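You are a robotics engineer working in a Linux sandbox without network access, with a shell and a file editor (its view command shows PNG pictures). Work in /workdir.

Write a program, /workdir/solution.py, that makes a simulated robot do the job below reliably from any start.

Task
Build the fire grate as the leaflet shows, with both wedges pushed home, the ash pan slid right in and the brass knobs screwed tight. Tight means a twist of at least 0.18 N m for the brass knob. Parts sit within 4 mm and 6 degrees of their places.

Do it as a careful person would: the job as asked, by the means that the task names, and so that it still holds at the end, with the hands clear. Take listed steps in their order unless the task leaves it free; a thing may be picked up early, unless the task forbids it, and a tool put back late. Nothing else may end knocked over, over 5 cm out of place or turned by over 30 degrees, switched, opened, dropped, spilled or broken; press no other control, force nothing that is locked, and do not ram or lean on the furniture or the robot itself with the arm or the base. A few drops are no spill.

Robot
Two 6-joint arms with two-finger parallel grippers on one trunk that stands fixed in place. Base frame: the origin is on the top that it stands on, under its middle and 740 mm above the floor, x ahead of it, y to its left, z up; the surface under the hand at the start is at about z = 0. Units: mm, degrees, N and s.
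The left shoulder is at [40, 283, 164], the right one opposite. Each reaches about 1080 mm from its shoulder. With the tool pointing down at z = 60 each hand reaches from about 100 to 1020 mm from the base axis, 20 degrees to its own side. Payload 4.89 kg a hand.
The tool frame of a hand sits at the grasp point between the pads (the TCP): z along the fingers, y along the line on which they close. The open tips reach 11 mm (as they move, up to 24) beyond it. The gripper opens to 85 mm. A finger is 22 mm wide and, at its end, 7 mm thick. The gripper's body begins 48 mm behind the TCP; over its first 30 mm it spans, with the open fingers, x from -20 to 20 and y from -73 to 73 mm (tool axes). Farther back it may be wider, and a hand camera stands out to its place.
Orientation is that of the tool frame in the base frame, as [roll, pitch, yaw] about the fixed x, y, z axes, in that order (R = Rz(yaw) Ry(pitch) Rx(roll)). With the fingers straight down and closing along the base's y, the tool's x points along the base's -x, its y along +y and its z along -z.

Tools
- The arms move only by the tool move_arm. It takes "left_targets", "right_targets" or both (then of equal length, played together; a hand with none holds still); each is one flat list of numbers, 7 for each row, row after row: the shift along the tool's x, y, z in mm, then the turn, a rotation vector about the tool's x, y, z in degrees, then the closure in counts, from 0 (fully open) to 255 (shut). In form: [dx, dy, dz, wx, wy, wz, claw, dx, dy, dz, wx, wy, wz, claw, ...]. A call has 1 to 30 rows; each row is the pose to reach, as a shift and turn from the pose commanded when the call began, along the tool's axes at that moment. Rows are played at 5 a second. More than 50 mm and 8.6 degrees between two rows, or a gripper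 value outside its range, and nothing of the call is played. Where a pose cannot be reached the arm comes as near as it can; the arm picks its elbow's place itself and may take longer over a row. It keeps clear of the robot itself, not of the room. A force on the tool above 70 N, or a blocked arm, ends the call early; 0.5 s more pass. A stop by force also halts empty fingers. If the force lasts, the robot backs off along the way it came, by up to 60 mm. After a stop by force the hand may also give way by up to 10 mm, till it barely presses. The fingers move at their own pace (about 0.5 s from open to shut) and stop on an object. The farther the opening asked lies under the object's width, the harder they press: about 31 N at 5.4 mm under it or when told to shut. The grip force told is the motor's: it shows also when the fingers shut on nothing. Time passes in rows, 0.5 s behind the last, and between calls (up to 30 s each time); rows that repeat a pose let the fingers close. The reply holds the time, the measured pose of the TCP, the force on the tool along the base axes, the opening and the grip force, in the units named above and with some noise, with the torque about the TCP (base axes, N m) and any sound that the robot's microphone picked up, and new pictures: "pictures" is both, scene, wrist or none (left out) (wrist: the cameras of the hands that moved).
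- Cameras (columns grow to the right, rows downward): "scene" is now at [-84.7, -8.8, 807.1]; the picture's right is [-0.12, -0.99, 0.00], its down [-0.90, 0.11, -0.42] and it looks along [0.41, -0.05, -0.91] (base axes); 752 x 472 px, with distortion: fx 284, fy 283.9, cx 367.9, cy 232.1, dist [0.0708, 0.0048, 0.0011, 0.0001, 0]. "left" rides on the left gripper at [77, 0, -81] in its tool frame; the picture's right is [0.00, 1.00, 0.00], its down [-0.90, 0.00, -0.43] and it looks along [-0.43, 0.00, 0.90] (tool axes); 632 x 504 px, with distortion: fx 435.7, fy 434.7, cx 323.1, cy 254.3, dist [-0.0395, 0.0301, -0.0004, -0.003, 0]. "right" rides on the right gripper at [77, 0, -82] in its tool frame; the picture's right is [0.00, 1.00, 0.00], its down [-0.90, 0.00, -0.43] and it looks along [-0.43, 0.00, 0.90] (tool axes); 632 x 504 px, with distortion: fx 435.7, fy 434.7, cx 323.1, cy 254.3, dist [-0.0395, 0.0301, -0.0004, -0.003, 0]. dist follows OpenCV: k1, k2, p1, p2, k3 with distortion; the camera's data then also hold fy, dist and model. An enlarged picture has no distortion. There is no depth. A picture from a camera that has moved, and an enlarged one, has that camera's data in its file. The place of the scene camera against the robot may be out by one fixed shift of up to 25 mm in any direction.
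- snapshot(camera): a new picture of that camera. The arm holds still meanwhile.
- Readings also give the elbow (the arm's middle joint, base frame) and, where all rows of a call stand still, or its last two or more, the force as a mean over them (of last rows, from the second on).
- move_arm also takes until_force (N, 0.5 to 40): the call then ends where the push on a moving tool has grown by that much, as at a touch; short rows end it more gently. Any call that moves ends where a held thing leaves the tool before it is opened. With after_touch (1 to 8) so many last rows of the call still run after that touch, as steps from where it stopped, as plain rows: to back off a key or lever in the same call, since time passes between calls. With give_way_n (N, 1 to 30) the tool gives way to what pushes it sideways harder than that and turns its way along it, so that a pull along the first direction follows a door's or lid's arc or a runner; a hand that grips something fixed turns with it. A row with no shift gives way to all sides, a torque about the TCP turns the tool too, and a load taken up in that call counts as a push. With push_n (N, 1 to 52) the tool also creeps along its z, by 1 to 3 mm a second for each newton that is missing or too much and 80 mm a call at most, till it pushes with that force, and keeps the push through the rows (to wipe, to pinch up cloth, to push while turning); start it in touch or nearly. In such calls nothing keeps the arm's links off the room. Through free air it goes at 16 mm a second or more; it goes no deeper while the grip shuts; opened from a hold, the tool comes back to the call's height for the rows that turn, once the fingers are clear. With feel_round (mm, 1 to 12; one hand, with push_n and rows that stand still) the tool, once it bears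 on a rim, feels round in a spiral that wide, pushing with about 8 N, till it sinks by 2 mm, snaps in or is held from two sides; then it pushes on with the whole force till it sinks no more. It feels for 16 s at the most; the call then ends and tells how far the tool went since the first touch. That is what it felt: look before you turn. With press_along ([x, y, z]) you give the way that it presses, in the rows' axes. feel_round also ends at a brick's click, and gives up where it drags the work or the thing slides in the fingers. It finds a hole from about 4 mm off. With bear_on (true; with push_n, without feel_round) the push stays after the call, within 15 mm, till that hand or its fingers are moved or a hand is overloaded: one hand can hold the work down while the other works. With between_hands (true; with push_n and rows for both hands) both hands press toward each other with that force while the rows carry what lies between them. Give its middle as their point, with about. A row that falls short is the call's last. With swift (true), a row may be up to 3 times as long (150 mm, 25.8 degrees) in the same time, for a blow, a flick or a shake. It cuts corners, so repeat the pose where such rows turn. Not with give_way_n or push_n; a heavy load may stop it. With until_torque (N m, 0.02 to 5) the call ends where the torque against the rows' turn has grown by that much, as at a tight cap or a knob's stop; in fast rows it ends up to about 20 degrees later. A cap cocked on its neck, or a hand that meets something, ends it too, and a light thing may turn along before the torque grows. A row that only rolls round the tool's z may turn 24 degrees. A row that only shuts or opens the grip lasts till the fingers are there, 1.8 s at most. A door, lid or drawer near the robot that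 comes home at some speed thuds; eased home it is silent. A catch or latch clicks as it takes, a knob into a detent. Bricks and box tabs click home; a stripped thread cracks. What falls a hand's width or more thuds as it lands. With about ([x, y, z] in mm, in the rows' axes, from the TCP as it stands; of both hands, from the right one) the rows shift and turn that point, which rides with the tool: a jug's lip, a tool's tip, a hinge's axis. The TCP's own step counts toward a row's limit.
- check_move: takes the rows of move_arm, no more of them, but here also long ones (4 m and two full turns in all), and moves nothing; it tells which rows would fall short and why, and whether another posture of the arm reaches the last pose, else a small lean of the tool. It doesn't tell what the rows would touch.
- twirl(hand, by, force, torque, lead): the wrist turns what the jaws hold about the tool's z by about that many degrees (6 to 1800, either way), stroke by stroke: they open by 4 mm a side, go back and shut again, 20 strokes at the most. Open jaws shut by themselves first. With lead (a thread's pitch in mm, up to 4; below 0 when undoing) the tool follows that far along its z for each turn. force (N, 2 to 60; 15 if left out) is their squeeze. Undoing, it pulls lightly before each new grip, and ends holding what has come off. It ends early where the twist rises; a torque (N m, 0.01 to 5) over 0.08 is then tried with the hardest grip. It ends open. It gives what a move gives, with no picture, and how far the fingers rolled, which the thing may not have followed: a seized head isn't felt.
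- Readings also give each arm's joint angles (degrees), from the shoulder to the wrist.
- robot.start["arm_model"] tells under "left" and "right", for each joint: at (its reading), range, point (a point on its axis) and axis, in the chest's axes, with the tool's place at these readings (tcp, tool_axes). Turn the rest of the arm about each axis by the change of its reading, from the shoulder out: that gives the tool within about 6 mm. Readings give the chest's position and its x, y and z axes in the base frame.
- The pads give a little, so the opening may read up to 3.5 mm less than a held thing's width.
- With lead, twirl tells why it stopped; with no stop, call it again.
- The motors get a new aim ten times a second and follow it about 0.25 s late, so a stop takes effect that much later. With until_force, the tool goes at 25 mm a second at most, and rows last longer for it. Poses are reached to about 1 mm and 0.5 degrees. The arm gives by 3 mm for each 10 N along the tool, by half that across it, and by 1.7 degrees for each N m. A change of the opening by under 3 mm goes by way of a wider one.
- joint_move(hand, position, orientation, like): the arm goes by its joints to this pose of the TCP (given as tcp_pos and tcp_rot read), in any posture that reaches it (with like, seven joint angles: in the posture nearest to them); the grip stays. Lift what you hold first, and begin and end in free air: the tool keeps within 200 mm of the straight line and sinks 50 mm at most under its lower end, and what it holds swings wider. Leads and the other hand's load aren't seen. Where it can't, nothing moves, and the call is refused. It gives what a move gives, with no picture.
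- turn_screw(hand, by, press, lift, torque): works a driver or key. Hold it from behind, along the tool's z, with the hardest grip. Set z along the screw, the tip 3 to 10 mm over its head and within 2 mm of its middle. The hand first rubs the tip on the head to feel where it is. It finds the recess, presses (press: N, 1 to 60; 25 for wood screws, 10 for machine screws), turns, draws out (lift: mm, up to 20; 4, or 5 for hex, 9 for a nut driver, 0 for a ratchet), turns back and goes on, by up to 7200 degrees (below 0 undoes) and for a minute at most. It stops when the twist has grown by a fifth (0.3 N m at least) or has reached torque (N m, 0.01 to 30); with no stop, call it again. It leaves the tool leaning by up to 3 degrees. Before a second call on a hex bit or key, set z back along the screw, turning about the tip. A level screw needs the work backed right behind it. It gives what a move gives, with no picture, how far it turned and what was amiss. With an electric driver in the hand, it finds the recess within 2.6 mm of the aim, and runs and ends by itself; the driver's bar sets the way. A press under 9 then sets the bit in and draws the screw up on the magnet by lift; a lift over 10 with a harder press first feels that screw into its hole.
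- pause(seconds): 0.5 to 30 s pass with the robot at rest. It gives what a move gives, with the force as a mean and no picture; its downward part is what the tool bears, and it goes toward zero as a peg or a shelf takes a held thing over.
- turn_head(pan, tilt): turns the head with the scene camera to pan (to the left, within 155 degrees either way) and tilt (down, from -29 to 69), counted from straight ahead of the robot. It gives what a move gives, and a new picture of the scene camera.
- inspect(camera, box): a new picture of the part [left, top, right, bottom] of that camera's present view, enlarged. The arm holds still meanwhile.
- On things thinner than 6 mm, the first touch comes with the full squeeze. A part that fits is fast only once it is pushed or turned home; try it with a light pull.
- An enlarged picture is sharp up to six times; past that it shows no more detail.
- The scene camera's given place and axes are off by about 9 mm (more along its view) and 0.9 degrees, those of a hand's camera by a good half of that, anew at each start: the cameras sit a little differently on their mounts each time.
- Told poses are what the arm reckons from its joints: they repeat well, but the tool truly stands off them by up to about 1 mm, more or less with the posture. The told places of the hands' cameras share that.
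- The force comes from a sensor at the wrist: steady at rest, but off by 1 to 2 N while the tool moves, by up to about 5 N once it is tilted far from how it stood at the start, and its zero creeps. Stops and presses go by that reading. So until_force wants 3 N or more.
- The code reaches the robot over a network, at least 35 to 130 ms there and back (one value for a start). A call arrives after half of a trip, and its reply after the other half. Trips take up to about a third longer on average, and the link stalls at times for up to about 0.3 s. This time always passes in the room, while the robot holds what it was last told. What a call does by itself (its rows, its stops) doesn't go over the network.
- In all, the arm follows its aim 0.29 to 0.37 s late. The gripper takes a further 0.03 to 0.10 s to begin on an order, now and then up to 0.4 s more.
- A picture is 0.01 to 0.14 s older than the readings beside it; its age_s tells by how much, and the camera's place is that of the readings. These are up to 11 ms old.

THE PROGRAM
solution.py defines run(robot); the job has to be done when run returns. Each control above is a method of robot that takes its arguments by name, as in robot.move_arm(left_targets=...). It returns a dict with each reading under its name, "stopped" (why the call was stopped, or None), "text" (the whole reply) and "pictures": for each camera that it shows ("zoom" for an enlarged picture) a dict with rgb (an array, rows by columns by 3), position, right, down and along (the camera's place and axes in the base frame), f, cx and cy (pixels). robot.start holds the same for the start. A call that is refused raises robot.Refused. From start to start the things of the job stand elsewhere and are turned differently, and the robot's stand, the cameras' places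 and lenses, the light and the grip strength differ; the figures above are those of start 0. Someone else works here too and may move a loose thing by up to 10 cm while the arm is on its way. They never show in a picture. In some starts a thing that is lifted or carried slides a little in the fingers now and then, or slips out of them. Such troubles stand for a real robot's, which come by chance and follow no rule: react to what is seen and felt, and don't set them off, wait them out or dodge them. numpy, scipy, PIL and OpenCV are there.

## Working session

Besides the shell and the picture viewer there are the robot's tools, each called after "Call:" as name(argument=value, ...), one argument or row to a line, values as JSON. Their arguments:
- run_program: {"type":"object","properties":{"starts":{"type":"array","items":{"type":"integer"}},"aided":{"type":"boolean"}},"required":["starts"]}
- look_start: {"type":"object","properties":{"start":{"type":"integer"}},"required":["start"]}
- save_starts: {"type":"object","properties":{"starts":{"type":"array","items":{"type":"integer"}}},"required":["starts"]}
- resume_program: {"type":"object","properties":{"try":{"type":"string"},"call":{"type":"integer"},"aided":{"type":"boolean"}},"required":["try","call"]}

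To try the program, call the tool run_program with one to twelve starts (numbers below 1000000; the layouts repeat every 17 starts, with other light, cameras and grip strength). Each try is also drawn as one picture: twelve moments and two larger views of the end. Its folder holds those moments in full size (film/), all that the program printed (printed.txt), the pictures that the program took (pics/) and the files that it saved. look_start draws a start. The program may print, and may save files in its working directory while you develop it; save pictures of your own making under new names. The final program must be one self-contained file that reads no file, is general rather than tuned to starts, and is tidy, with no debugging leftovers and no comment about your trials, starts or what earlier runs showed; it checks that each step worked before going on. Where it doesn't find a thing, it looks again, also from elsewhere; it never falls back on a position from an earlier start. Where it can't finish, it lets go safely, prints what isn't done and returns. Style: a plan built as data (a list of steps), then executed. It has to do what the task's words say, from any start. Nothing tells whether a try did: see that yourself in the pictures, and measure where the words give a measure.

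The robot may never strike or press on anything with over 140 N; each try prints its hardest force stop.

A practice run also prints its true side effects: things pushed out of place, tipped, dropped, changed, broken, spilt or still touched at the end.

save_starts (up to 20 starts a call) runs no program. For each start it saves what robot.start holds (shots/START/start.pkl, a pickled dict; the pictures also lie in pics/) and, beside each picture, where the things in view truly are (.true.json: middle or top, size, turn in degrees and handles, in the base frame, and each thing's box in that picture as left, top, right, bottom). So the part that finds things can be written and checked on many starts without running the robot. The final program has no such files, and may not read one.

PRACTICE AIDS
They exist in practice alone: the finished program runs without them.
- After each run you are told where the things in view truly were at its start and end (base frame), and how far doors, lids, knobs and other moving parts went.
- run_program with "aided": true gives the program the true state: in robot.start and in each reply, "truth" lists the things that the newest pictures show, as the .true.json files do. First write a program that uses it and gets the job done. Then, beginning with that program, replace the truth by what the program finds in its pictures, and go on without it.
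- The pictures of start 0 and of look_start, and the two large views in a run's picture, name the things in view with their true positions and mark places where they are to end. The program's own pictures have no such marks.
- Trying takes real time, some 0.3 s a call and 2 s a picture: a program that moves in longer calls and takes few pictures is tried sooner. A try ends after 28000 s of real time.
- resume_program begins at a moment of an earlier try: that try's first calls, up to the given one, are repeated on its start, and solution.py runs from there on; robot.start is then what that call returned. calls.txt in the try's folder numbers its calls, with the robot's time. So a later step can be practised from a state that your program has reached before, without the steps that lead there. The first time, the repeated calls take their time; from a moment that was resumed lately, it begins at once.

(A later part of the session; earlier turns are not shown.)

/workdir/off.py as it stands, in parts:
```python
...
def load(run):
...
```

Call:
resume_program(
  try="030_start130",
  call=446,
)

```text
start 130: the program ran to its end; ended at 999 s after 46 calls; force stops 0; side effects: none; picture: runs/034_start130/film.png
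truly, at the start (base frame, mm): grate frame middle [370.0, -49.0, 44.0], turned -90.0 degrees; grate bar middle [298.0, 253.0, 20.0], turned 175.0 degrees; grate bar middle [380.0, 478.0, 20.0], turned 20.0 degrees; grate bar middle [301.0, 293.0, 20.0], turned 1.0 degrees; grate bar middle [144.0, 41.0, 20.0], turned -60.0 degrees; grate bar middle [287.0, 158.0, 20.0], turned 0.0 degrees; grate bar middle [228.0, 366.0, 20.0], turned 23.0 degrees; grate bar middle [225.0, 43.0, 20.0], turned -96.0 degrees; flat keeper middle [306.0, -374.0, 4.0], turned -89.0 degrees; bright wedge middle [389.0, -219.0, 9.0], turned -156.0 degrees; front post middle [445.0, -406.0, 69.0], turned -90.0 degrees; bright wedge middle [390.0, -379.0, 9.0], turned -95.0 degrees; front post middle [445.0, -464.0, 69.0], turned -90.0 degrees; plain rail middle [260.0, -370.0, 6.0], turned -90.0 degrees; twisted rail middle [178.0, -389.0, 6.0], turned -103.0 degrees; arched fireback middle [515.0, -360.0, 54.0], turned -90.0 degrees
truly, at the end (base frame, mm): grate frame middle [370.0, -49.0, 44.0], turned -90.0 degrees; grate bar middle [376.0, -49.0, 63.0], turned 0.0 degrees; grate bar middle [376.0, -81.0, 63.0], turned 0.0 degrees; grate bar middle [375.0, 43.0, 63.0], turned 0.0 degrees; grate bar middle [376.0, -112.0, 63.0], turned 0.0 degrees; grate bar middle [376.0, -143.0, 63.0], turned 0.0 degrees; grate bar middle [375.0, -18.0, 63.0], turned 0.0 degrees; grate bar middle [375.0, 12.0, 63.0], turned 0.0 degrees; flat keeper middle [375.0, -49.0, 62.0], turned -90.0 degrees; bright wedge middle [375.0, 74.0, 75.0], turned 90.0 degrees; front post middle [278.0, 72.0, 83.0], turned 0.0 degrees; bright wedge middle [376.0, -173.0, 75.0], turned -90.0 degrees; front post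 middle [445.0, -464.0, 69.0], turned -90.0 degrees; plain rail middle [260.0, -370.0, 6.0], turned -90.0 degrees; twisted rail middle [178.0, -389.0, 6.0], turned -103.0 degrees; arched fireback middle [468.0, -50.0, 86.0], turned -90.0 degrees
```

```bash
cd /workdir && cut -c1-260 runs/034_start130/printed.txt | tail -50; cat runs/034_start130/calls.txt | tail -50 | cut -c1-160
```

```text
     frame [ 0.8  0.2  0.1 -0.  -0.   0. ] [0.85, 0.84, 0.93] [ 0.4 -0.4 -0.1] [-0.3 -0.2  0.4]
     grip 482 [0.89, 0.85] [ 0.  -0.4 -0.6  0.4  0.4  0.1]
      [485] stopped in row 9 (right hand): touch
     in 485 [-0.8  0.2 -0.4 -0.1 -0.1 -0. ] F [ 0.2 -0.4  0.6] M [6. 1. 2.] w 12.0
     frame [-0.   0.1 -0.1 -0.  -0.  -0. ] [0.83, 0.9, 0.91] [ 0.5 -0.3  0. ] [-0.4 -0.3  0.3]
     seat 491 [0.88, 0.94] [ 0.1  0.4  0.   0.   0.  90.2]
left post: 0.4 mm from its place
CK 16 right post call 492 t 998.7 cpu 6
undone ['right post', 'plain rail', 'twisted rail']
                                                                                                    
                                                                                                    
                                                                                                    
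                                                                                                    
                                                                                                    
                                                                                                    
                                                                                                    
                                                                                                    
                                                                                                    
                                                                                                    
                                                                                                    
                                                                                                    
                                                                                                    
                                                                                                    
                                                                                                    
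                                                                                                    
                                                                                                    
                                                                                                    
                                                                                                    
                                                                                                    
                                                                                                    
                                                                                                    
                                                                                                    
                                                                                                    
                                                                                                    
                                                                                                    
                                                                                                    
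                                                                                                    
                                                                                                    
                                                                                                    
                                                                                                    
                                                                                                    
                                                                                                    
                                                                                                    
                                                                                                    
                                                                                                    
                                                                                                    
                                                                                                    
                                                                                                    
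                                                                                                    

443 895.5 s move_arm
444 896.8 s move_arm
445 900.3 s move_arm
446 905.0 s move_arm
447 906.1 s move_arm
448 908.4 s move_arm
449 908.4 s snapshot
450 908.5 s inspect
451 914.1 s move_arm
452 916.1 s move_arm
453 917.4 s move_arm
454 919.3 s move_arm
455 921.0 s move_arm
456 924.7 s move_arm
457 924.8 s inspect
458 930.4 s move_arm
459 930.4 s snapshot
460 934.1 s move_arm
461 937.1 s move_arm
462 937.2 s snapshot
463 942.3 s move_arm
464 942.4 s snapshot
465 946.9 s move_arm
466 950.7 s move_arm
467 950.7 s snapshot
468 955.3 s move_arm
469 955.3 s snapshot
470 959.5 s move_arm
471 959.5 s inspect
472 964.1 s move_arm
473 964.2 s snapshot
474 965.9 s move_arm
475 968.4 s move_arm
476 969.7 s move_arm
477 973.3 s move_arm
478 978.0 s move_arm
479 982.5 s move_arm
480 982.6 s snapshot
481 982.7 s inspect
482 982.7 s inspect
483 984.5 s move_arm
484 986.4 s move_arm
485 989.0 s move_arm
486 990.3 s move_arm
487 992.1 s move_arm
488 993.6 s move_arm
489 993.7 s snapshot
490 993.8 s inspect
491 993.9 s inspect
492 998.7 s move_arm
```

```bash
cd /workdir && cat src/0_doc.py src/j_job.py
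```

```text
"""Builds the fire grate with two arms.

PLAN, at the end, lists the leaflet's steps. The robot first calibrates its cameras on the frame and finds the parts by
fitting models of them to its pictures. For each step it chooses a hand and a grasp, brings the part over the frame,
measures both again, sets the part in by touch and looks whether it sits. After any trouble it frees its hands, looks
over the table again and goes on from what it finds there.
"""


# ---------------------------------------------------------------------------
# Building the grate
# ---------------------------------------------------------------------------

# For each kind of part: how far above its place it can first touch, and the turns that leave it the same.
ENTRY = {"bar": 9, "keeper": 29, "fireback": 42, "post": 38, "plain rail": 67, "twisted rail": 21, "knob": 10}
ALIKE = {"bar": 180, "keeper": 180, "fireback": 180, "post": 90, "plain rail": 180, "twisted rail": 180, "knob": 30}
# How far off its place a part may look, and how far short of it one may be that is in but not yet home.
LEEWAY = (5.0, 5.0, 2.8)
SHORT = {"wedge": (-22, 0, 0), "pan": (0, -75, 3), "knob": (0, 0, 5)}
PECKS = ((0, 0), (0, 0), (1.2, 0), (-1.2, 0), (0, 1.2), (0, -1.2))
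WEDGE_PECKS = (0, 0, 0.6, -0.6, 1.2, -1.2, 1.8, -1.8)
# How far past the leaflet's place a wedge is pushed, so that its taper takes up most of the play in the lug.
WEDGE_BITE = 2.6
THREAD, THREAD_PITCH, TIGHT = 6.2, 1.0, 0.3
PAN_HANDLE_END, PAN_TILTS, PAN_SAGS = 106.8, (0, 8, 16, 22, 28, 34, 40), (0, 5, 10, 15, 20)
MOST_ATTEMPTS = 8


class Job(Handler):
    def __init__(self, robot, plan):
        super().__init__(robot)
        self.plan, self.done, self.watcher = plan, {}, None
        self.haunts += [Body(step.kind, step.goal, self.frame) for step in plan if not step.finishing]

    # What is where

    def occupant(self, step):
        """The part that sits in a step's place, or None."""
        alike, short = ALIKE.get(step.kind, 360), np.array(SHORT.get(step.kind, (0, 0, 0)))
        for part in self.parts(step.kind):
            L, corners = inv(self.frame.T @ step.goal) @ part.T, part.shape.corners
            off = carry(L @ turn(Z, -alike * round(heading(L[:3, 0]) / alike)), corners) - corners
            if part.on not in self.arms and np.all(np.abs(off - short / 2) < LEEWAY + 0.6 * np.abs(short)):
                return part
        return None

    def undone(self):
        return [step for step in self.plan if self.done.get(step.name) not in self.bodies]

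    def loose(self, kind=None):
        fitted = [self.occupant(step) for step in self.plan]
        return [part for part in self.parts(kind) if part not in fitted]

    def strays(self):
        """The loose parts that lie in the frame or against it or another part, the topmost first."""
        found = [part for part in self.loose()
                 if np.all(np.abs(carry(inv(self.frame.T), part.middle)[:2]) < (SIDE, SLOT))
                 or any(separation(part, other, 2) < 2 for other in (self.frame, *self.parts()) if other is not part)]
        return sorted(found, key=lambda part: -part.middle[2])

    # Measuring at the frame

    def watch(self, arm, point, tools):
        """Has the other hand look at a point from the side, clear of these poses of the working hand."""
        across = heading(tools[0][:3, 1])
        bearings = [across + angle for angle in (30, -30, 150, -150)]
        twirled = [tools[-1] @ turn(Z, yaw) for yaw in range(45, 360, 45) if self.current.kind == "knob"]
        postures = [arm.posture(T) for T in (*tools, *twirled, tools[-1] @ shift(z=-RETREAT))]
        found = self.aim_camera(arm.other, point, bearings, 35, 280 + self.current.shape.radius / 2, postures)
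        self.watcher = arm.other if found else None

    def dismiss_watcher(self):
        watcher, self.watcher = self.watcher, None
        for stand in self.stands_clear_of(watcher, [watcher.other.posture()]) if watcher else ():
            if self.reach(watcher, stand.gripper.T):
                break

    def close_views(self, arm, part):
        """Pictures of a part over or on the frame, with the frame fitted to them."""
        width, before = 220 + 1.6 * part.shape.radius, self.frame.T
        views = [self.snap(arm), self.zoom(part.middle, width)]
        views += [self.zoom(part.middle, width, self.watcher)] if self.watcher else []
        self.frame.local = flat(*before[:2, 3], heading(before[:3, 0]))
        scan(sights_of(views, [self.frame], self.bodies), sliding(self.frame, 8, 3), 2)
        sights = sights_of(views, [self.frame], self.bodies)
        adjust(sights, [Slack(self.frame, (3, 3, 0.7, 0.1, 0.1, 1.5)),
                        *(Slack(view, (1.5, 1.5, 1.5, 0.05, 0.05, 0.1)) for view in views[1:])])
        print('     frame', untwist(inv(before) @ self.frame.T), [round(support([s]), 2) for s in sights], *[untwist(v.local)[:3] for v in views[1:]])  #DBG
        if support(sights) < 0.5:
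            self.frame.local = before
            raise Trouble("the frame is not where it was")
        return views

    def measure_seat(self, arm, step, part):
        """Looks how a part sits, and returns its offset from its place."""
        views, fits, short = self.close_views(arm, part), [], np.abs(SHORT.get(part.kind, (0, 0, 0)))
        scan(sights_of(views, [part], self.bodies), Slack(part, (*short / 2, 0, 0, 0)), 2)
        L, rises = inv(step.goal) @ part.local, short[2] > 0
        for seated in (False, True):
            part.local = step.goal @ (flat(*L[:2, 3], heading(L[:3, 0]), rises * L[2, 3]) if seated else L)
            sights = sights_of(views, [part], self.bodies)
            slack = Slack(part, (2, 2, 2 * rises, 0, 0, 1)) if seated else floating(part, 2, 1)
            adjust(sights, [slack], (4, 2.5, 1.5, 1))
            fits.append((support(sights) + 0.07 * seated, seated, part.local))
        share, _, part.local = max(fits)
        self.note('seat', views, [part, self.frame], [round(f[0], 2) for f in fits], untwist(inv(self.frame.T @ step.goal) @ part.T))  #DBG
        if share < 0.55 or self.occupant(step) is not part:
            raise Trouble(f"the {part.kind} is not seen in its place")
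        return carry(inv(self.frame.T @ step.goal), part.T[:3, 3])

    def lean_of_posts(self, views, goal):
        """How a rail or a knob has to be shifted and turned, in the frame's axes, to meet the tops of the posts."""
        posts = [post for post in self.parts("post") if post.on is self.frame]
        for post in posts:
            adjust(sights_of(views, [post], self.bodies), [Slack(post, (0.1, 0.1, 0.3, 0.3, 0.3, 2), shift(z=20))])
        left, right = sorted((carry(post.local, 125 * Z)[:2] for post in posts), key=lambda top: top[0])
        x, y = left + (right - left) * (goal[0, 3] + SIDE) / (2 * SIDE)
        return flat(x, y, heading(right - left)) @ shift(*-goal[:2, 3])

    def line_up(self, arm, *ways):
        """Looks, and returns the tool's poses for the first of the held part's ways (in the frame's axes) with room."""
        part, lean = arm.held, np.eye(4)
        views = self.close_views(arm, part)
        self.check_grip(arm, views)
        if part.kind in ("plain rail", "twisted rail", "knob"):
            lean = self.lean_of_posts(views, ways[0][-1])
            print('     lean', (lean @ ways[0][-1] - ways[0][-1])[:2, 3], round(heading(lean[:3, 0]), 2))  #DBG
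        eccentric = np.linalg.norm(part.local[:2, 3]) + 25 * np.linalg.norm(part.local[:2, 2])
        for least, way in product((2.5, -1.5), ways) if part.kind != "knob" or eccentric < 5 else ():
            tools = [self.frame.T @ lean @ P @ inv(part.local) for P in way]
            if all(self.room_for(arm, [Posture(arm, T, arm.opening)]) > least for T in stepped(tools, 20)[::-1]):
                break
        else:
            raise Trouble(f"the {part.kind} has slid too far in the fingers")
        if any(ball_gap(arm.posture(T).whole, arm.other.posture().whole) < OTHER_ARM_MARGIN
               for T in (*tools, tools[-1] @ shift(z=-RETREAT))):
            self.dismiss_watcher()
        return tools

    # Bringing parts

    def fetch(self, kind, ways):
        """Brings a part to the start of one of the ways (in the frame's axes). Returns the arm and that way."""
        for again in range(5):
            strays, parts = self.strays(), self.loose(kind)
            if not parts:
                raise Trouble(f"no {kind} was found")
            if strays and strays[0].kind != kind and self.shift_aside(strays[0]):
                continue
            placed = [Way([self.frame.T @ P for P in way.poses], way.cost) for way in ways]
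            move = (self.pick_up([part for part in strays if part in parts], placed, pass_upright=again)
                    or self.pick_up(parts, placed, pass_upright=again))
            if move:
                arm, tools = move.arm, [P @ move.grasp.hold for P in move.way.poses]
                self.travel(arm, tools[0], [arm.posture(T) for T in tools])
                self.watch(arm, (move.part.middle + carry(move.way.poses[-1], move.part.shape.middle)) / 2, tools)
                return arm, [inv(self.frame.T) @ P for P in move.way.poses]
            beside = [other for other in self.loose()
                      if other not in parts and separation(parts[0], other, ELBOW_ROOM) < ELBOW_ROOM - 5]
            if not any(map(self.shift_aside, parts)) and again and not any(self.shift_aside(b, parts) for b in beside):
                break
        self.failed.clear()
        raise Trouble(f"no hand can bring the {kind} to its place")

    def lower(self, step, short):
        """Fetches a part and lowers it until it rests, at most `short` above its place. Returns the arm."""
        heights = ENTRY[step.kind] + 22, ENTRY[step.kind] + 5, 0
        arm, way = self.fetch(step.kind, [Way([raised(step.goal @ turn(Z, yaw), height) for height in heights],
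                                              yaw * (step.kind == "fireback") / 60)
                                          for yaw in range(0, 360, ALIKE[step.kind])])
        for peck in PECKS:
            above, entry, home = self.line_up(arm, [shift(*peck) @ P for P in way])
            self.follow(arm, [raised(entry, 10), entry], pace=0.4)
            if not self.touch(arm, raised(entry, -10), 7, step=2):
                self.touch(arm, raised(home, -3), 7, step=4)
            self.say(arm, 'in', untwist(inv(home) @ arm.T))  #DBG
            if arm.T[2, 3] - home[2, 3] <= short:
                return arm
            self.follow(arm, [raised(arm.aim, above[2, 3] - arm.aim[2, 3])], pace=0.3)
        raise Trouble(f"the {step.kind} does not go in")

    def creep(self, arm, direction, distance):
        """Pushes in small steps until the hand has gone that far or meets a firm stop. True at a stop."""
        start, force = arm.T[:3, 3], arm.force
        if distance > 5 and self.touch(arm, pose((distance - 3) * direction) @ arm.aim, 8):
            return True
        for _ in range(20):
            firm = (force - arm.force) @ direction > 4
            if firm or (arm.T[:3, 3] - start) @ direction > distance - 0.45:
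                self.say(arm, 'crept', round(distance, 1), round((arm.T[:3, 3] - start) @ direction, 1), firm)  #DBG
                return firm
            self.play(arm, [pose(0.4 * direction) @ arm.aim] * 2)
        return False

    def reach_over(self, step):
        """Brings a hand over the part that is in a step's place, with the other one watching. Returns the move."""
        part = self.occupant(step)
        move = self.choose([part], [Way([raised(part.T, 60), part.T], 0)])
        if move is None:
            raise Trouble(f"no hand can get at the {part.kind}")
        self.failed.append((move.arm, part.T @ move.grasp.take))
        self.hover(move)
        self.failed.pop()
        self.watch(move.arm, part.middle, [part.T @ move.grasp.take])
        return move

    def twirl(self, arm, degrees):
        """Screws a knob on by so many degrees at most. True if it came tight."""
        reply = self.call("twirl", hand=arm.hand, by=degrees, force=20, torque=TIGHT, lead=THREAD_PITCH)
        arm.aim = arm.T
        return "torque asked for" in reply["text"]

    # The kinds of step

    def set_in(self, step):
        arm = self.lower(step, 2.0)
        self.let_go(arm, self.frame)
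        self.measure_seat(arm, step, self.current)

    def start_wedge(self, step):
        stages = ((-36, 25), (-36, 1.8), (-32, 1.8), (-18, 1.8), (-10, 0.6), (WEDGE_BITE, 0.6))
        arm, way = self.fetch("wedge", [Way([step.goal @ shift(x, 0, z) for x, z in stages], 0)])
        for aside in WEDGE_PECKS:
            above, entry, *inside, home = self.line_up(arm, [shift(y=aside) @ P for P in way])
            self.follow(arm, [raised(entry, 10), entry], pace=0.4)
            if not any(self.touch(arm, tool, 6) for tool in inside):
                break
            self.say(arm, 'wedge caught', aside)  #DBG
            self.follow(arm, [entry, above], pace=0.2)
        else:
            raise Trouble("the wedge does not go in")
        inward = (self.frame.T @ step.goal)[:3, 0]
        self.creep(arm, inward, (home - arm.T)[:3, 3] @ inward - 0.2)
        self.let_go(arm, self.frame)
        self.measure_seat(arm, step, self.current)

    def push_wedge(self, step):
        """Measures how deep a wedge is in, and pushes it to its depth."""
        move, firm = self.reach_over(step), False
        inward = (self.frame.T @ step.goal)[:3, 0]
        for _ in range(6):
            short = WEDGE_BITE - self.measure_seat(move.arm, step, move.part)[0]
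            if -0.6 < short < (5 if firm else 0.6):
                return
            self.grip(move)
            firm = self.creep(move.arm, np.sign(short) * inward, abs(short))
            self.let_go(move.arm, self.frame)
        raise Trouble("the wedge does not come to rest in its place")

    def pan_way(self, tilt, sag=0):
        """The pan's way in, by its rear bottom edge.

        A tilt lifts the handle over what stands before the frame. A sag in the fingers is left for the table to take
        out, as the handle comes down while the rear edge rests on it.
        """
        lean = 24 * math.sin(math.radians(tilt))
        stages = ((-88 - lean, 80, tilt, 0), (-88 - lean, 26, tilt, 0), (-56 - lean, 9, tilt, 0), (-54, 3, tilt, 0),
                  (-32, 2, min(tilt, 13), sag), (-10, 2, min(tilt, 3), sag), (25, 1, 0, sag))
        handle = PINCHES["pan"][0].at
        return Way([shift(0, y, z) @ turn(X, -angle) @ shift(0, -60) @ handle @ turn(Y, droop) @ inv(handle)
                    for y, z, angle, droop in stages], 0)

    def clear_lane(self):
        """Chooses the tilt for the pan's way, and moves loose parts out of that way."""
        options, movable = [], [part for part in self.loose() if part.kind not in TOPPLING]
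        for tilt in PAN_TILTS:
            lane = [Body("pan", self.frame.T @ P) for P in stepped(self.pan_way(tilt).poses, 15)]
            inside = [body for body in self.bodies if self.frame not in (body, body.on) and body.kind != "pan"
                      and min(separation(pan, body, 6) for pan in lane) < (6 if body in movable else 4)]
            options.append((tilt / 8 + sum(3 if body in movable else 100 for body in inside), tilt, inside, lane))
        _, tilt, inside, lane = min(options, key=lambda option: option[0])
        if any(self.shift_aside(body, lane) for body in inside if body in movable):
            return self.clear_lane()
        return tilt

    def start_pan(self, step):
        least = self.clear_lane()
        arm, _ = self.fetch("pan", [self.pan_way(least)])
        ways = [self.pan_way(tilt, sag).poses for sag, tilt in product(PAN_SAGS, PAN_TILTS) if tilt >= least]
        tools = self.line_up(arm, *ways)
        self.follow(arm, tools[:1], pace=0.4)
        for done, tool in enumerate(tools[1:]):
            if self.touch(arm, tool, 8, step=5) and gap(arm.T, tool)[0] > (15 if tool is tools[-1] else 3):
                self.say(arm, 'pan stop', done, untwist(inv(tool) @ arm.T))  #DBG
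                self.follow(arm, tools[done::-1], pace=0.2)
                raise Trouble("the pan met something on its way in")
            self.say(arm, 'pan', done)  #DBG
        self.let_go(arm, self.frame)
        self.current.local = ways[0][-1]
        self.measure_seat(arm, step, self.current)

    def push_pan(self, step):
        """Pushes the pan against its stop, with shut fingers at its handle."""
        self.current = pan = self.occupant(step)
        short, options = -carry(inv(self.frame.T @ step.goal), pan.T[:3, 3])[1], []
        handle = pose(carry(pan.T, -PAN_HANDLE_END * Y) * (1, 1, 0), self.frame.T[:3, :3])
        for arm, lean, yaw in product(self.arms, (0, 15, -15, 30), (90, -90)):
            tool = shift(0, -PAD, 6 + abs(lean) / 6) @ turn(X, lean) @ flat(0, 0, yaw, finger_reach(0)) @ DOWN
            tools = [handle @ shift(y=y) @ tool @ shift(z=-back) for y, back in ((-7, RETREAT), (-7, 0), (short, 0))]
            room = self.room_for(arm, [Posture(arm, T, 0) for T in stepped(tools, 15)], pan)
            options.append((abs(lean) / 10 + math.dist(arm.T[:3, 3], pan.middle) / 200 + gap(arm.T, tools[0])[1] / 100
                            - room + 100 * (room <= 0), arm, tools))
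        _, arm, (above, behind, home) = min(options, key=lambda option: option[0])
        self.set_jaws(arm, 0)
        self.travel(arm, above, [arm.posture(behind), arm.posture(home)])
        self.watch(arm, pan.middle, [above, home, behind])
        if not self.touch(arm, behind, 6, step=5):
            self.touch(arm, pose(6 * handle[:3, 1]) @ home, 8, step=2)
        self.say(arm, 'pan home', untwist(inv(home) @ arm.T))  #DBG
        pan.put(self.frame.T @ step.goal @ shift(y=min(0, (arm.T - home)[:3, 3] @ handle[:3, 1])), self.frame)
        self.follow(arm, [behind, above], pace=0.6)
        self.open_wide(arm)
        if self.measure_seat(arm, step, pan)[1] < -1.5:
            raise Trouble("the pan stopped short")

    def start_knob(self, step):
        arm = self.lower(step, THREAD + 1.3)
        self.twirl(arm, 540)
        self.let_go(arm, self.frame)
        self.current.local = raised(step.goal, self.current.local[2, 3] - step.goal[2, 3])
        self.measure_seat(arm, step, self.current)

    def tighten_knob(self, step):
        """Screws a knob down until the twist says twice running that it is tight."""
        move = self.reach_over(step)
        arm, knob = move.arm, move.part
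        knob.put(pose(carry(self.frame.T @ step.goal, self.measure_seat(arm, step, knob)))
                 @ turn(Z, heading(knob.T[:3, 0])), self.frame)
        self.grip(move)
        tight = any(self.twirl(arm, 1200) and self.twirl(arm, 60) for _ in range(5))
        self.let_go(arm, self.frame)
        knob.local = step.goal
        if self.measure_seat(arm, step, knob)[2] > 1.5 or not tight:
            raise Trouble("the knob is not tight")

    # Working through the plan

    def perform(self, step):
        if step.finishing or not self.occupant(step):
            step.action(self, step)
        part = self.done[step.name] = self.occupant(step)
        print(f"{step.name}: {gap(part.T, self.frame.T @ step.goal)[0]:.1f} mm from its place")
        self.dismiss_watcher()

    def review(self, spot):
        """Frees the hands, and brings what is known about the things around a spot up to date."""
        self.watcher = None
        self.free_hands()
        self.take_stock(spot)
        loose = self.loose()
        for part in self.parts():
            part.put(part.T, None if part in loose else self.frame)
        self.done = {name: part for name, part in self.done.items() if part not in loose}

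    def attempt(self, action, *arguments):
        """Does something, and returns whether it went as planned."""
        try:
            action(*arguments)
        except Exception as fault:
            print("Trouble:", fault)
            self.blame(fault)  #DBG
            return False
        return True

    def carry_out(self):
        attempts, calm = Counter(), True
        while self.undone():
            if self.checkpoint(self.undone()[0], calm): return  #DBG
            calm = calm or self.attempt(self.review, self.current.middle)
            step = self.undone()[0]
            attempts[step.name] += 1
            if attempts[step.name] > MOST_ATTEMPTS:
                return
            calm = calm and self.attempt(self.perform, step)
            if not self.undone():
                calm = self.attempt(self.review, self.frame.middle)


# `goal` is a part's place in the frame's axes. A finishing step works on the part that is already there.
Step = namedtuple("Step", "name kind goal action finishing", defaults=[False])


def in_and_home(name, kind, goal, start, finish):
    return [Step(f"{name} in", kind, goal, start), Step(f"{name} home", kind, goal, finish, finishing=True)]


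PLAN = [
    *(Step(f"bar {n + 4}", "bar", flat(NOTCH * n, 0, 90, 43), Job.set_in) for n in (-3, 3, -2, 2, -1, 1, 0)),
    Step("keeper", "keeper", shift(z=57.7), Job.set_in),
    *in_and_home("left wedge", "wedge", flat(-147, 0, 0, 65.8), Job.start_wedge, Job.push_wedge),
    *in_and_home("right wedge", "wedge", flat(147, 0, 180, 65.8), Job.start_wedge, Job.push_wedge),
    Step("fireback", "fireback", shift(0, SLOT, 40), Job.set_in),
    *in_and_home("ash pan", "pan", shift(0, 12), Job.start_pan, Job.push_pan),
    Step("left post", "post", shift(-SIDE, FRONT, 18), Job.set_in),
    Step("right post", "post", shift(SIDE, FRONT, 18), Job.set_in),
    Step("plain rail", "plain rail", shift(0, FRONT, 80), Job.set_in),
    Step("twisted rail", "twisted rail", shift(0, FRONT, 126), Job.set_in),
    *in_and_home("left knob", "knob", shift(-SIDE, FRONT, 138), Job.start_knob, Job.tighten_knob),
    *in_and_home("right knob", "knob", shift(SIDE, FRONT, 138), Job.start_knob, Job.tighten_knob),
]


def run(robot):
    job = Job(robot, PLAN)
    if job.attempt(job.survey):
        job.carry_out()
    if not job.attempt(job.free_hands):
        job.attempt(job.free_hands)
    undone = [step.name for step in job.undone()]
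    print("Not done: " + ", ".join(undone) if undone else "The grate is built.")
```

```bash
cd /workdir && grep -v '^\s*$' runs/034_start130/printed.txt | cut -c1-240 | head -60; sed -n 440,500p runs/030_start130/calls.txt | cut -c1-160 | tr '\n' ';'; grep -v '^\s*$' runs/030_start130/printed.txt | cut -c1-200; cat t88.py; cat mk.sh
```

```text
     grip 450 [0.68, 0.54, 0.35] [-0.4 -0.4 -0.2  0.2 -1.1 -0. ]
      [452] stopped in row 7 (right hand): touch
   leaflet 0.62 6
CK 15 left post call 471 t 959.5 cpu 5
   move post [ 444. -406.    4.] right at [ 0.   0.  98.6] z [ 0.  0. -1.] open 33.6 cost 1.1
     look 473 0.85 [-1.4 -0.3  0.   0.   0.  -1.2]
     down 475 [ 0.2  0.5  0.1 -0.3 -0.3 -0.2] F [0. 0. 0.] M [ 3. -3.  4.] w 33.6
     lifted 477 F [ 0.2  0.1 -2.1] M [ 1.  1. -1.] w 12.0
     frame [ 0.8  0.2  0.1 -0.  -0.   0. ] [0.85, 0.84, 0.93] [ 0.4 -0.4 -0.1] [-0.3 -0.2  0.4]
     grip 482 [0.89, 0.85] [ 0.  -0.4 -0.6  0.4  0.4  0.1]
      [485] stopped in row 9 (right hand): touch
     in 485 [-0.8  0.2 -0.4 -0.1 -0.1 -0. ] F [ 0.2 -0.4  0.6] M [6. 1. 2.] w 12.0
     frame [-0.   0.1 -0.1 -0.  -0.  -0. ] [0.83, 0.9, 0.91] [ 0.5 -0.3  0. ] [-0.4 -0.3  0.3]
     seat 491 [0.88, 0.94] [ 0.1  0.4  0.   0.   0.  90.2]
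left post: 0.4 mm from its place
CK 16 right post call 492 t 998.7 cpu 6
undone ['right post', 'plain rail', 'twisted rail']
440 891.3 s move_arm;441 891.3 s snapshot;442 893.0 s move_arm;443 895.5 s move_arm;444 896.8 s move_arm;445 900.3 s move_arm;446 905.0 s move_arm;447 906.1 s move_arm;448 911.4 s move_arm;449 912.4 s move_arm;450 914.1 s move_arm;451 916.0 s move_arm;452 917.5 s move_arm;453 921.2 s move_arm;454 921.3 s inspect;455 926.0 s move_arm;456 926.1 s snapshot;457 929.7 s move_arm;458 933.0 s move_arm;459 933.0 s snapshot;460 936.4 s move_arm;461 939.7 s move_arm;462 939.8 s snapshot;463 944.7 s move_arm;464 948.2 s move_arm;465 948.3 s snapshot;466 952.8 s move_arm;467 952.9 s snapshot;468 957.8 s move_arm;469 957.9 s inspect;470 962.4 s move_arm;471 962.4 s snapshot;472 966.2 s move_arm;473 966.3 s inspect;474 970.2 s move_arm;475 973.0 s move_arm;476 973.1 s snapshot;477 977.6 s move_arm;478 977.7 s snapshot;479 982.2 s move_arm;480 982.3 s snapshot;481 986.0 s move_arm;482 991.2 s move_arm;483 991.3 s snapshot;484 996.4 s move_arm;485 996.4 s snapshot;486 1000.4 s move_arm;487 1000.5 s inspect;488 1012.1 s move_arm;489 1015.0 s move_arm;490 1015.1 s snapshot;491 1016.8 s move_arm;492 1019.3 s move_arm;493 1020.5 s move_arm;494 1024.0 s move_arm;495 1025.0 s move_arm;496 1028.2 s move_arm;497 1031.1 s move_arm;498 1032.8 s move_arm;499 1032.8 s inspect;500 1038.7 s move_arm;Trouble: the bar did not come up (stopped in row 12 (left hand): the held thing left the tool; the commanded pose is now the measured one)
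bar 1: 0.4 mm from its place
bar 7: 0.3 mm from its place
bar 2: 0.5 mm from its place
bar 6: 0.9 mm from its place
bar 3: 0.1 mm from its place
bar 5: 0.4 mm from its place
bar 4: 0.5 mm from its place
keeper: 1.0 mm from its place
left wedge in: 2.9 mm from its place
left wedge home: 2.7 mm from its place
right wedge in: 2.6 mm from its place
right wedge home: 2.5 mm from its place
fireback: 0.8 mm from its place
ash pan in: 47.0 mm from its place
ash pan home: 1.1 mm from its place
Trouble: the right arm ended 11 mm short (no stop was told)
Trouble: the post is not where it was
Trouble: the post did not come up (stopped in row 13 (right hand): the held thing left the tool; the commanded pose is now the measured one)
left post: 0.4 mm from its place
right post: 0.3 mm from its place
Trouble: the left arm ended 199 mm short (stopped in row 8 (left hand): the held thing left the tool; the commanded pose is now the measured one)
plain rail: 0.2 mm from its place
twisted rail: 1.1 mm from its place
left knob in: 4.2 mm from its place
left knob home: 0.6 mm from its place
right knob in: 4.3 mm from its place
right knob home: 0.3 mm from its place
The grate is built.
from sim import *
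run='030_start130'
resurvey(run)
c=fake_ck(run,15,491,calm=False,current=(276,74,120))
B=c['bodies']; i=min((k for k,b in enumerate(B) if b[0]=='post'),key=lambda k:abs((B[B[k][2]][1]@B[k][1])[1,3]+406))
T=B[B[i][2]][1]@B[i][1]; tool=pose(T[:3,3]+(0,0,98.6))@turn(Z,-90)@DOWN; print(tool)
hold=flat(0,0,90*round(heading((inv(T)@tool@inv(DOWN))[:3,0])/90),98.6)@DOWN
B[i]=('post',inv(hold),len(B)+1); c['taken_from']=T; c['arms'][1]=(c['arms'][1][0],None,0); c['n']=446
pickle.dump(c,open(f'runs/{run}/ckx491.pkl','wb'))
#!/bin/bash
# usage: mk.sh [checkpoint|-] [last step] [extra file]
cd /workdir; R=None; [ -n "$1" ] && [ "$1" != - ] && R="'/workdir/$1'"
(cat src/[a-w]_*.py src/y_dev.py $3; echo "RESUME, LAST = $R, ${2:-99}") > solution.py; python3 -c "exec(open('solution.py').read())"
```

```bash
cd /workdir && ls runs/034_start130 runs/034_start130/pics | head -50; cat seq.py
```

```text
runs/034_start130:
calls.txt
ck15.pkl
ck16.pkl
film
film.png
log.pkl
o0450_grip.jpg
o0473_look.jpg
o0482_grip.jpg
o0491_seat.jpg
pics
printed.txt
solution.py
start.pkl

runs/034_start130/pics:
501_right.json
501_right.png
502_zoom.json
502_zoom.png
509_zoom.json
509_zoom.png
511_left.json
511_left.png
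514_left.json
514_left.png
516_left.json
516_left.png
520_right.json
520_right.png
522_right.json
522_right.png
524_zoom.json
524_zoom.png
526_right.json
526_right.png
533_right.json
533_right.png
534_zoom.json
534_zoom.png
535_zoom.json
535_zoom.png
542_right.json
542_right.png
543_zoom.json
543_zoom.png
544_zoom.json
544_zoom.png
import sys,glob,os,cv2,numpy as np
r,lo,hi=sys.argv[1],int(sys.argv[2]),int(sys.argv[3]); num=lambda f:int(os.path.basename(f).split('_')[0])
F=[f for f in sorted(glob.glob(f'runs/{r}/pics/*.png'),key=num) if lo<=num(f)<=hi][:16]; ims=[]
for f in F:
    im=cv2.resize(cv2.imread(f),(400,300)); im=(255*(im/255.)**.7).astype(np.uint8); cv2.putText(im,os.path.basename(f)[:-4],(5,22),0,.7,(0,0,255),2); ims.append(im)
while len(ims)%4: ims.append(ims[0]*0)
cv2.imwrite('v/a.png',np.vstack([np.hstack(ims[i:i+4]) for i in range(0,len(ims),4)]))
```

View /workdir/runs/034_start130/o0450_grip.jpg

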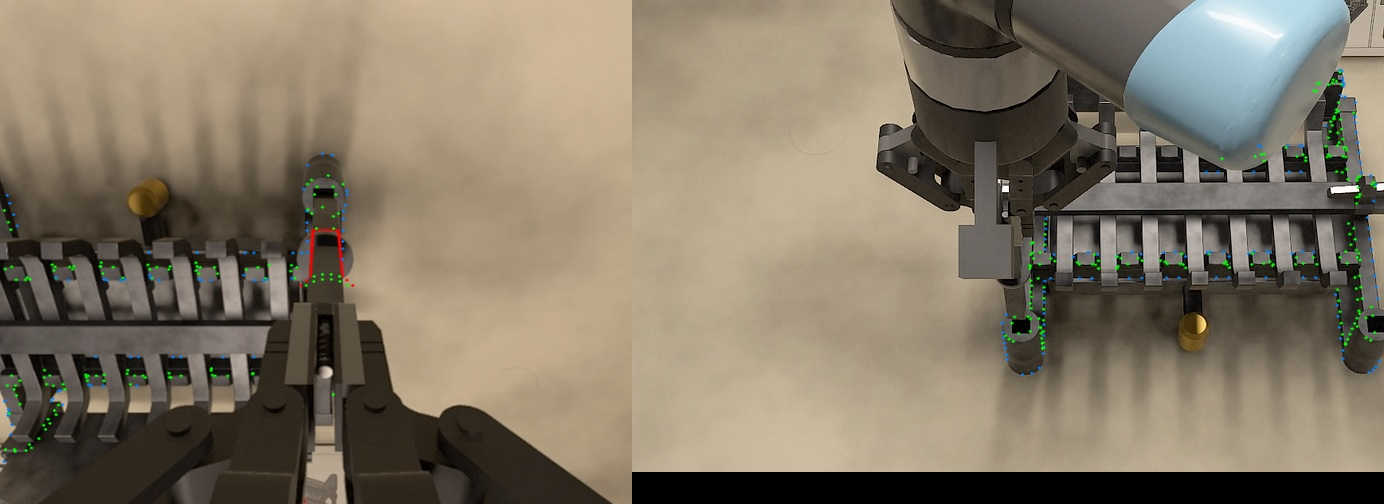

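```bash
cd /workdir && python3 seq.py 034_start130 501 526; python3 - <<'E'
import pickle
L=pickle.load(open('runs/034_start130/log.pkl','rb'))
print(type(L),len(L))
for e in (L if isinstance(L,list) else list(L.values()))[:8]:
    print(str(e)[:700]); print()
E
```

```text
<class 'tuple'> 4Traceback (most recent call last):
  File "<stdin>", line 4, in <module>
AttributeError: 'tuple' object has no attribute 'values'
```

View /workdir/v/a.png

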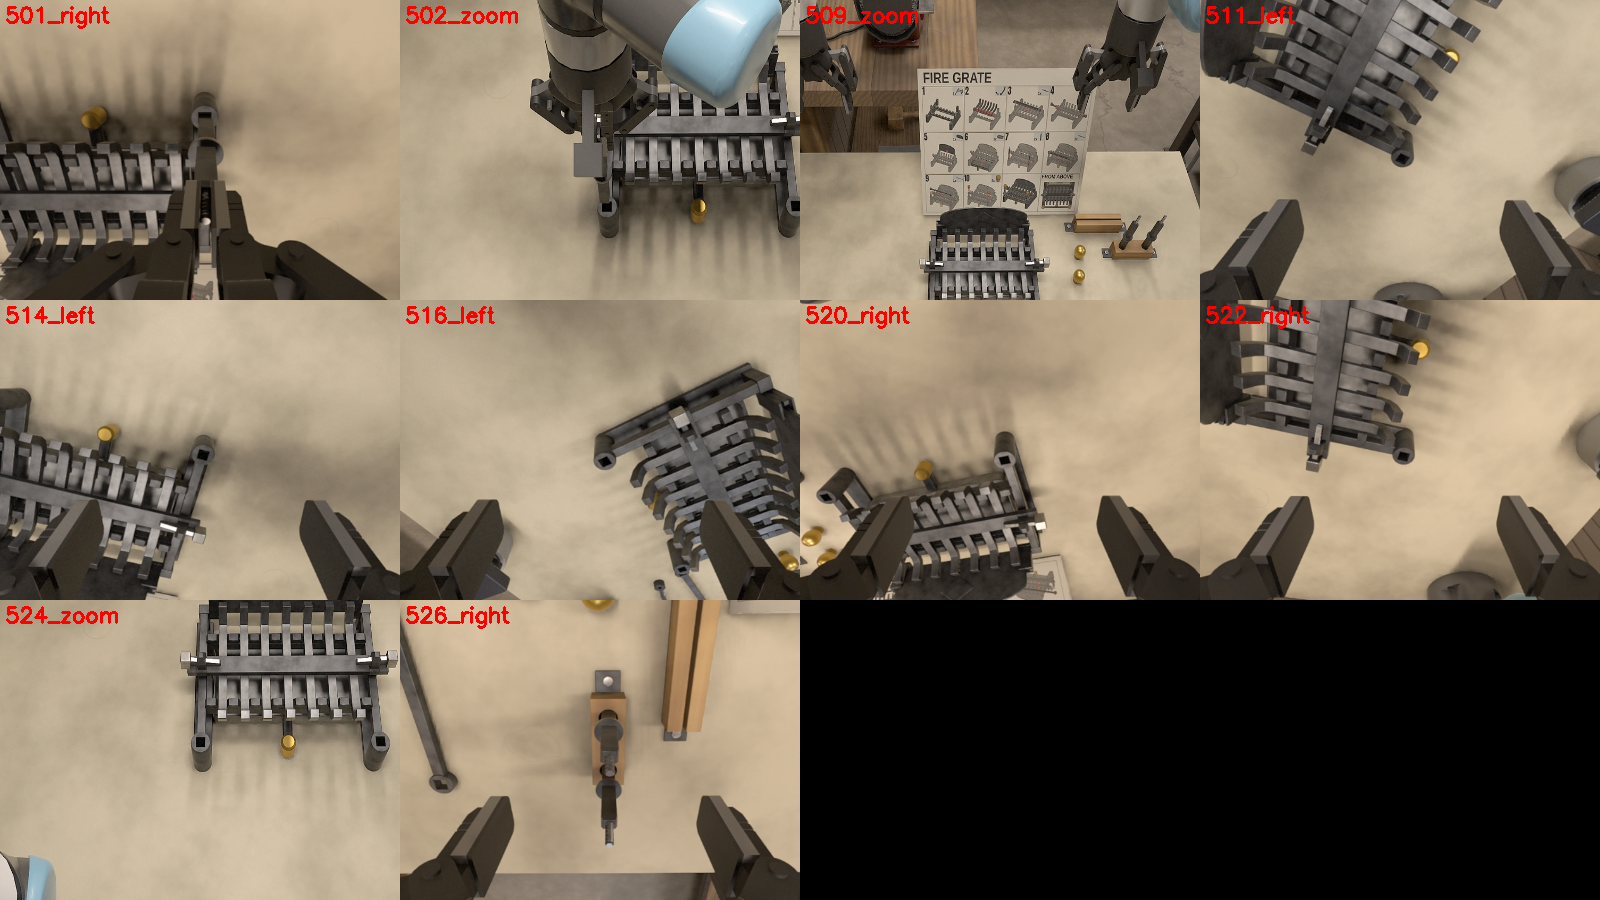

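```bash
cd /workdir && python3 - <<'E'
import pickle
L=pickle.load(open('runs/034_start130/log.pkl','rb'))
for x in L: print(type(x), len(x) if hasattr(x,'__len__') else x)
s=pickle.load(open('runs/034_start130/start.pkl','rb'))
print({k:v for k,v in s.items() if k.startswith('right') or k=='stopped'})
for x in L:
    if isinstance(x,list):
        for e in x[:7]: print(str(e)[:500]); print()
        break
E
cat src/y_dev.py | head -80; cat fin.sh
```

```text
<class 'int'> 447
<class 'str'> 8
<class 'dict'> 1
<class 'dict'> 26
{'stopped': None, 'right_tcp_pos': [582.5, -502.4, 345.8], 'right_tcp_rot': [180.0, 0.0, -180.0], 'right_contact_force': [0.0, 0.0, 0.0], 'right_wrist_torque': [0.0, 0.0, 0.0], 'right_opening': 85.2, 'right_finger_force': 0.1, 'right_joint angles': [-23.7, 2.7, 0.0, 87.4, 90.1, 90.0, -23.7], 'right_elbow': [81.1, -420.9, 589.0]}


# ---- development harness ----
import pickle, time, os, traceback
np.set_printoptions(suppress=True, precision=1, linewidth=200)
class Counting:
    def __init__(s, robot, n): s.r, s.n, s.start, s.Refused, s.last = robot, n, robot.start, robot.Refused, {}
    def __getattr__(s, name):
        def f(**kw):
            s.n += 1
            r = getattr(s.r, name)(**kw)
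            if 'left_tcp_pos' in r: s.last = r
            s.truth = r.get('truth') or []
            with open('log.pkl', 'ab') as fh: pickle.dump((s.n, name, kw, {k: ({c: {a: b for a, b in p.items() if a != 'rgb'} for c, p in v.items()} if k == 'pictures' else v) for k, v in r.items()}), fh)
            if name not in ('snapshot', 'inspect'):
                extra = [l[:230] for l in r['text'].split('\n') if not l.startswith(('left_', 'right_', 'time', 'chest', 'head', 'left joints', 'right joints', 'stops so', 'hardest press'))]
                if extra: print('      [%d]' % s.n, *[e.replace('the force on the tool changed by as much as was asked; the commanded pose now lies on the row\'s line, as far along as the tool got', 'touch') for e in extra])
            return r
        return f
def _note(self, tag, views, bodies, *info):
    print('    ', tag, self.robot.n, *info); ims = []
    for v in views:
        im = np.zeros((504, 752, 3), np.uint8); im[:v.size[1], :v.size[0]] = (255 * (v.rgb[..., ::-1] / 255.) ** .7)
        for s in sights_of([v], bodies, self.bodies):
            uv, _, _, ok = s.project()
            for q, o in zip(uv[ok], s.outline[ok]): cv2.circle(im, tuple(int(round(a * 16)) for a in q), 13, ((0, 0, 255) if s.body is bodies[0] else (255, 128, 0)) if o else (0, 255, 0), -1, cv2.LINE_AA, 4)
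        ims.append(im[:, :v.size[0]])
    cv2.imwrite('o%04d_%s.jpg' % (self.robot.n, tag), np.hstack(ims))
def _say(self, arm, tag, *info): print('    ', tag, self.robot.n, *info, 'F', arm.force, 'M', (np.array(self.robot.last[arm.hand + '_wrist_torque']) * 100).round(), 'w', arm.opening)
def _tell(self, m): print('   move', m.part.kind, m.part.T[:3, 3].round(), m.arm.hand, 'at', m.grasp.hold[:3, 3], 'z', m.grasp.take[:3, 2], 'open', m.opening, 'cost %.1f' % m.cost)
def _blame(self, e): print('   @', self.robot.n, '/'.join(f.name for f in traceback.extract_tb(e.__traceback__)[1:]), '' if isinstance(e, Trouble) else 'BUG ' + traceback.format_exc()[-400:])
def dump_views(views): return [(cv2.imencode('.png', v.rgb)[1], v.focal, v.centre, np.packbits(v.clear), v.T, [(g.T, g.shape.solids[0][:, 1].min() * 2) for g in v.grippers]) for v in views]
def _dump(self, tag, views): pickle.dump(dict(lost=[(b.kind, b.T) for b in self.lost], bodies=[(b.kind, b.T) for b in self.bodies], table=self.table.T, views=dump_views(views)), open('%s%04d.pkl' % (tag, self.robot.n), 'wb')) if self.lost else None
def _checkpoint(job, step, calm):
    B = job.bodies; i = [s.name for s in PLAN].index(step.name)
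    if any(a.held for a in job.arms): B = B + job.arms
    name = 'ck%02d.pkl' % i if calm else 'ck%02d_%d.pkl' % (i, job.robot.n)
    pickle.dump(dict(n=job.robot.n, step=i, calm=calm, bodies=[(b.kind, b.local, b.on and B.index(b.on)) for b in job.bodies], table=job.table.T, wall=job.wall, head=job.head.T,
                     lost=[(b.kind, b.T) for b in job.lost], done={k: B.index(b) for k, b in job.done.items() if b in B}, current=job.current.T, taken_from=job.taken_from, haunts=[(b.kind, b.T) for b in job.haunts if not b.on],
                     arms=[(a.mount.T, a.aim, a.jaws) for a in job.arms], last={k: v for k, v in job.robot.last.items() if k not in ('pictures', 'truth')}), open(name, 'wb'))
    print('CK', name[2:-4], step.name, 'call', job.robot.n, 't', job.robot.last.get('time'), 'cpu', round(time.process_time()))
    return i >= LAST
Rig.note, Rig.say, Rig.tell, Rig.blame, Rig.dump, Rig.checkpoint = _note, _say, _tell, _blame, _dump, _checkpoint
def load_state(job, c):
    B = job.bodies = [Body(k, T) for k, T, _ in c['bodies']]
    for b, (_, _, on) in zip(B, c['bodies']):
        b.on = None if on is None else (B + job.arms)[on]
        if b.on in job.arms: b.on.held = b
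        if b.kind in ('frame', 'leaflet'): setattr(job, b.kind, b)
    job.table.local, job.wall, job.head.local = c['table'], c['wall'], c['head']
    for a, (m, aim, jaws) in zip(job.arms, c['arms']): a.read(c['last']); a.mount.local, a.aim, a.jaws = m, a.T if aim is None else aim, jaws
    job.haunts = [Body(s.kind, s.goal, job.frame) for s in PLAN if not s.finishing] + [Body(*x) for x in c.get('haunts', [])]
    job.lost = [Body(*x) for x in c.get('lost', [])]; job.current = Body('knob', c.get('current', job.frame.T)); job.taken_from = c.get('taken_from')
    job.done = {k: B[i] for k, i in c['done'].items()} if 'done' in c else {s.name: job.occupant(s) for s in PLAN}
real_run = run
def run(robot):
    try:
        if not RESUME:
            pickle.dump(dict(robot.start), open('start.pkl', 'wb'))
            if 'experiment' not in globals(): return real_run(Counting(robot, 0))
            job = Job(Counting(robot, 0), PLAN); job.survey()
        else:
            import glob; f = min(glob.glob(RESUME), key=lambda f: abs(pickle.load(open(f, 'rb')).get('time', 0) - robot.start['time']))
            c = pickle.load(open(f, 'rb')); c['last'] = c['last'] or dict(robot.start)
            robot = Counting(robot, c['n']); robot.start = pickle.load(open(os.path.dirname(f) + '/start.pkl', 'rb')); pickle.dump(robot.start, open('start.pkl', 'wb')); robot.last = c['last']
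            job = Job(robot, PLAN); load_state(job, c)
            if not c.get('calm', True): job.attempt(job.review, job.current.middle)
        if 'experiment' in globals(): experiment(job)
        job.carry_out(); print('undone', [s.name for s in job.undone()][:3])
    except Exception: print(traceback.format_exc())
    finally: print((' ' * 100 + '\n') * 40)
#!/bin/bash
# builds the clean solution
cd /workdir; (cat src/0_doc.py; cat src/[a-w]_*.py | grep -v '#DBG') > solution.py; python3 -c "exec(open('solution.py').read())"; wc solution.py
```

```bash
cd /workdir && python3 - <<'E'
import pickle
f=open('runs/034_start130/log.pkl','rb')
for i in range(9):
    n,name,kw,r=pickle.load(f)
    print(n,name,r.get('right_tcp_pos'),r.get('right_opening'),r.get('right_contact_force'),r.get('stopped') and r['stopped'][:60])
E
python3 seq.py 030_start130 490 540
```

```text
447 move_arm [276.3, 73.8, 187.4] 5.7 [0.5, -2.2, 27.5] None
448 move_arm [275.2, 72.5, 215.4] 5.7 [0.1, -0.1, -2.3] None
449 snapshot None None None None
450 inspect None None None None
451 move_arm [443.9, -407.3, 159.5] 5.7 [0.0, -0.4, -1.6] None
452 move_arm [444.5, -406.9, 136.1] 5.7 [0.1, -0.4, -0.2] stopped in row 7 (right hand): the force on the tool changed
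453 move_arm [444.5, -406.9, 136.1] 12.9 [0.1, -0.5, 0.1] None
454 move_arm [443.0, -407.9, 215.7] 12.9 [0.2, -0.4, -0.8] None
455 move_arm [443.1, -407.9, 215.6] 85.2 [0.1, -0.2, -0.8] None
```

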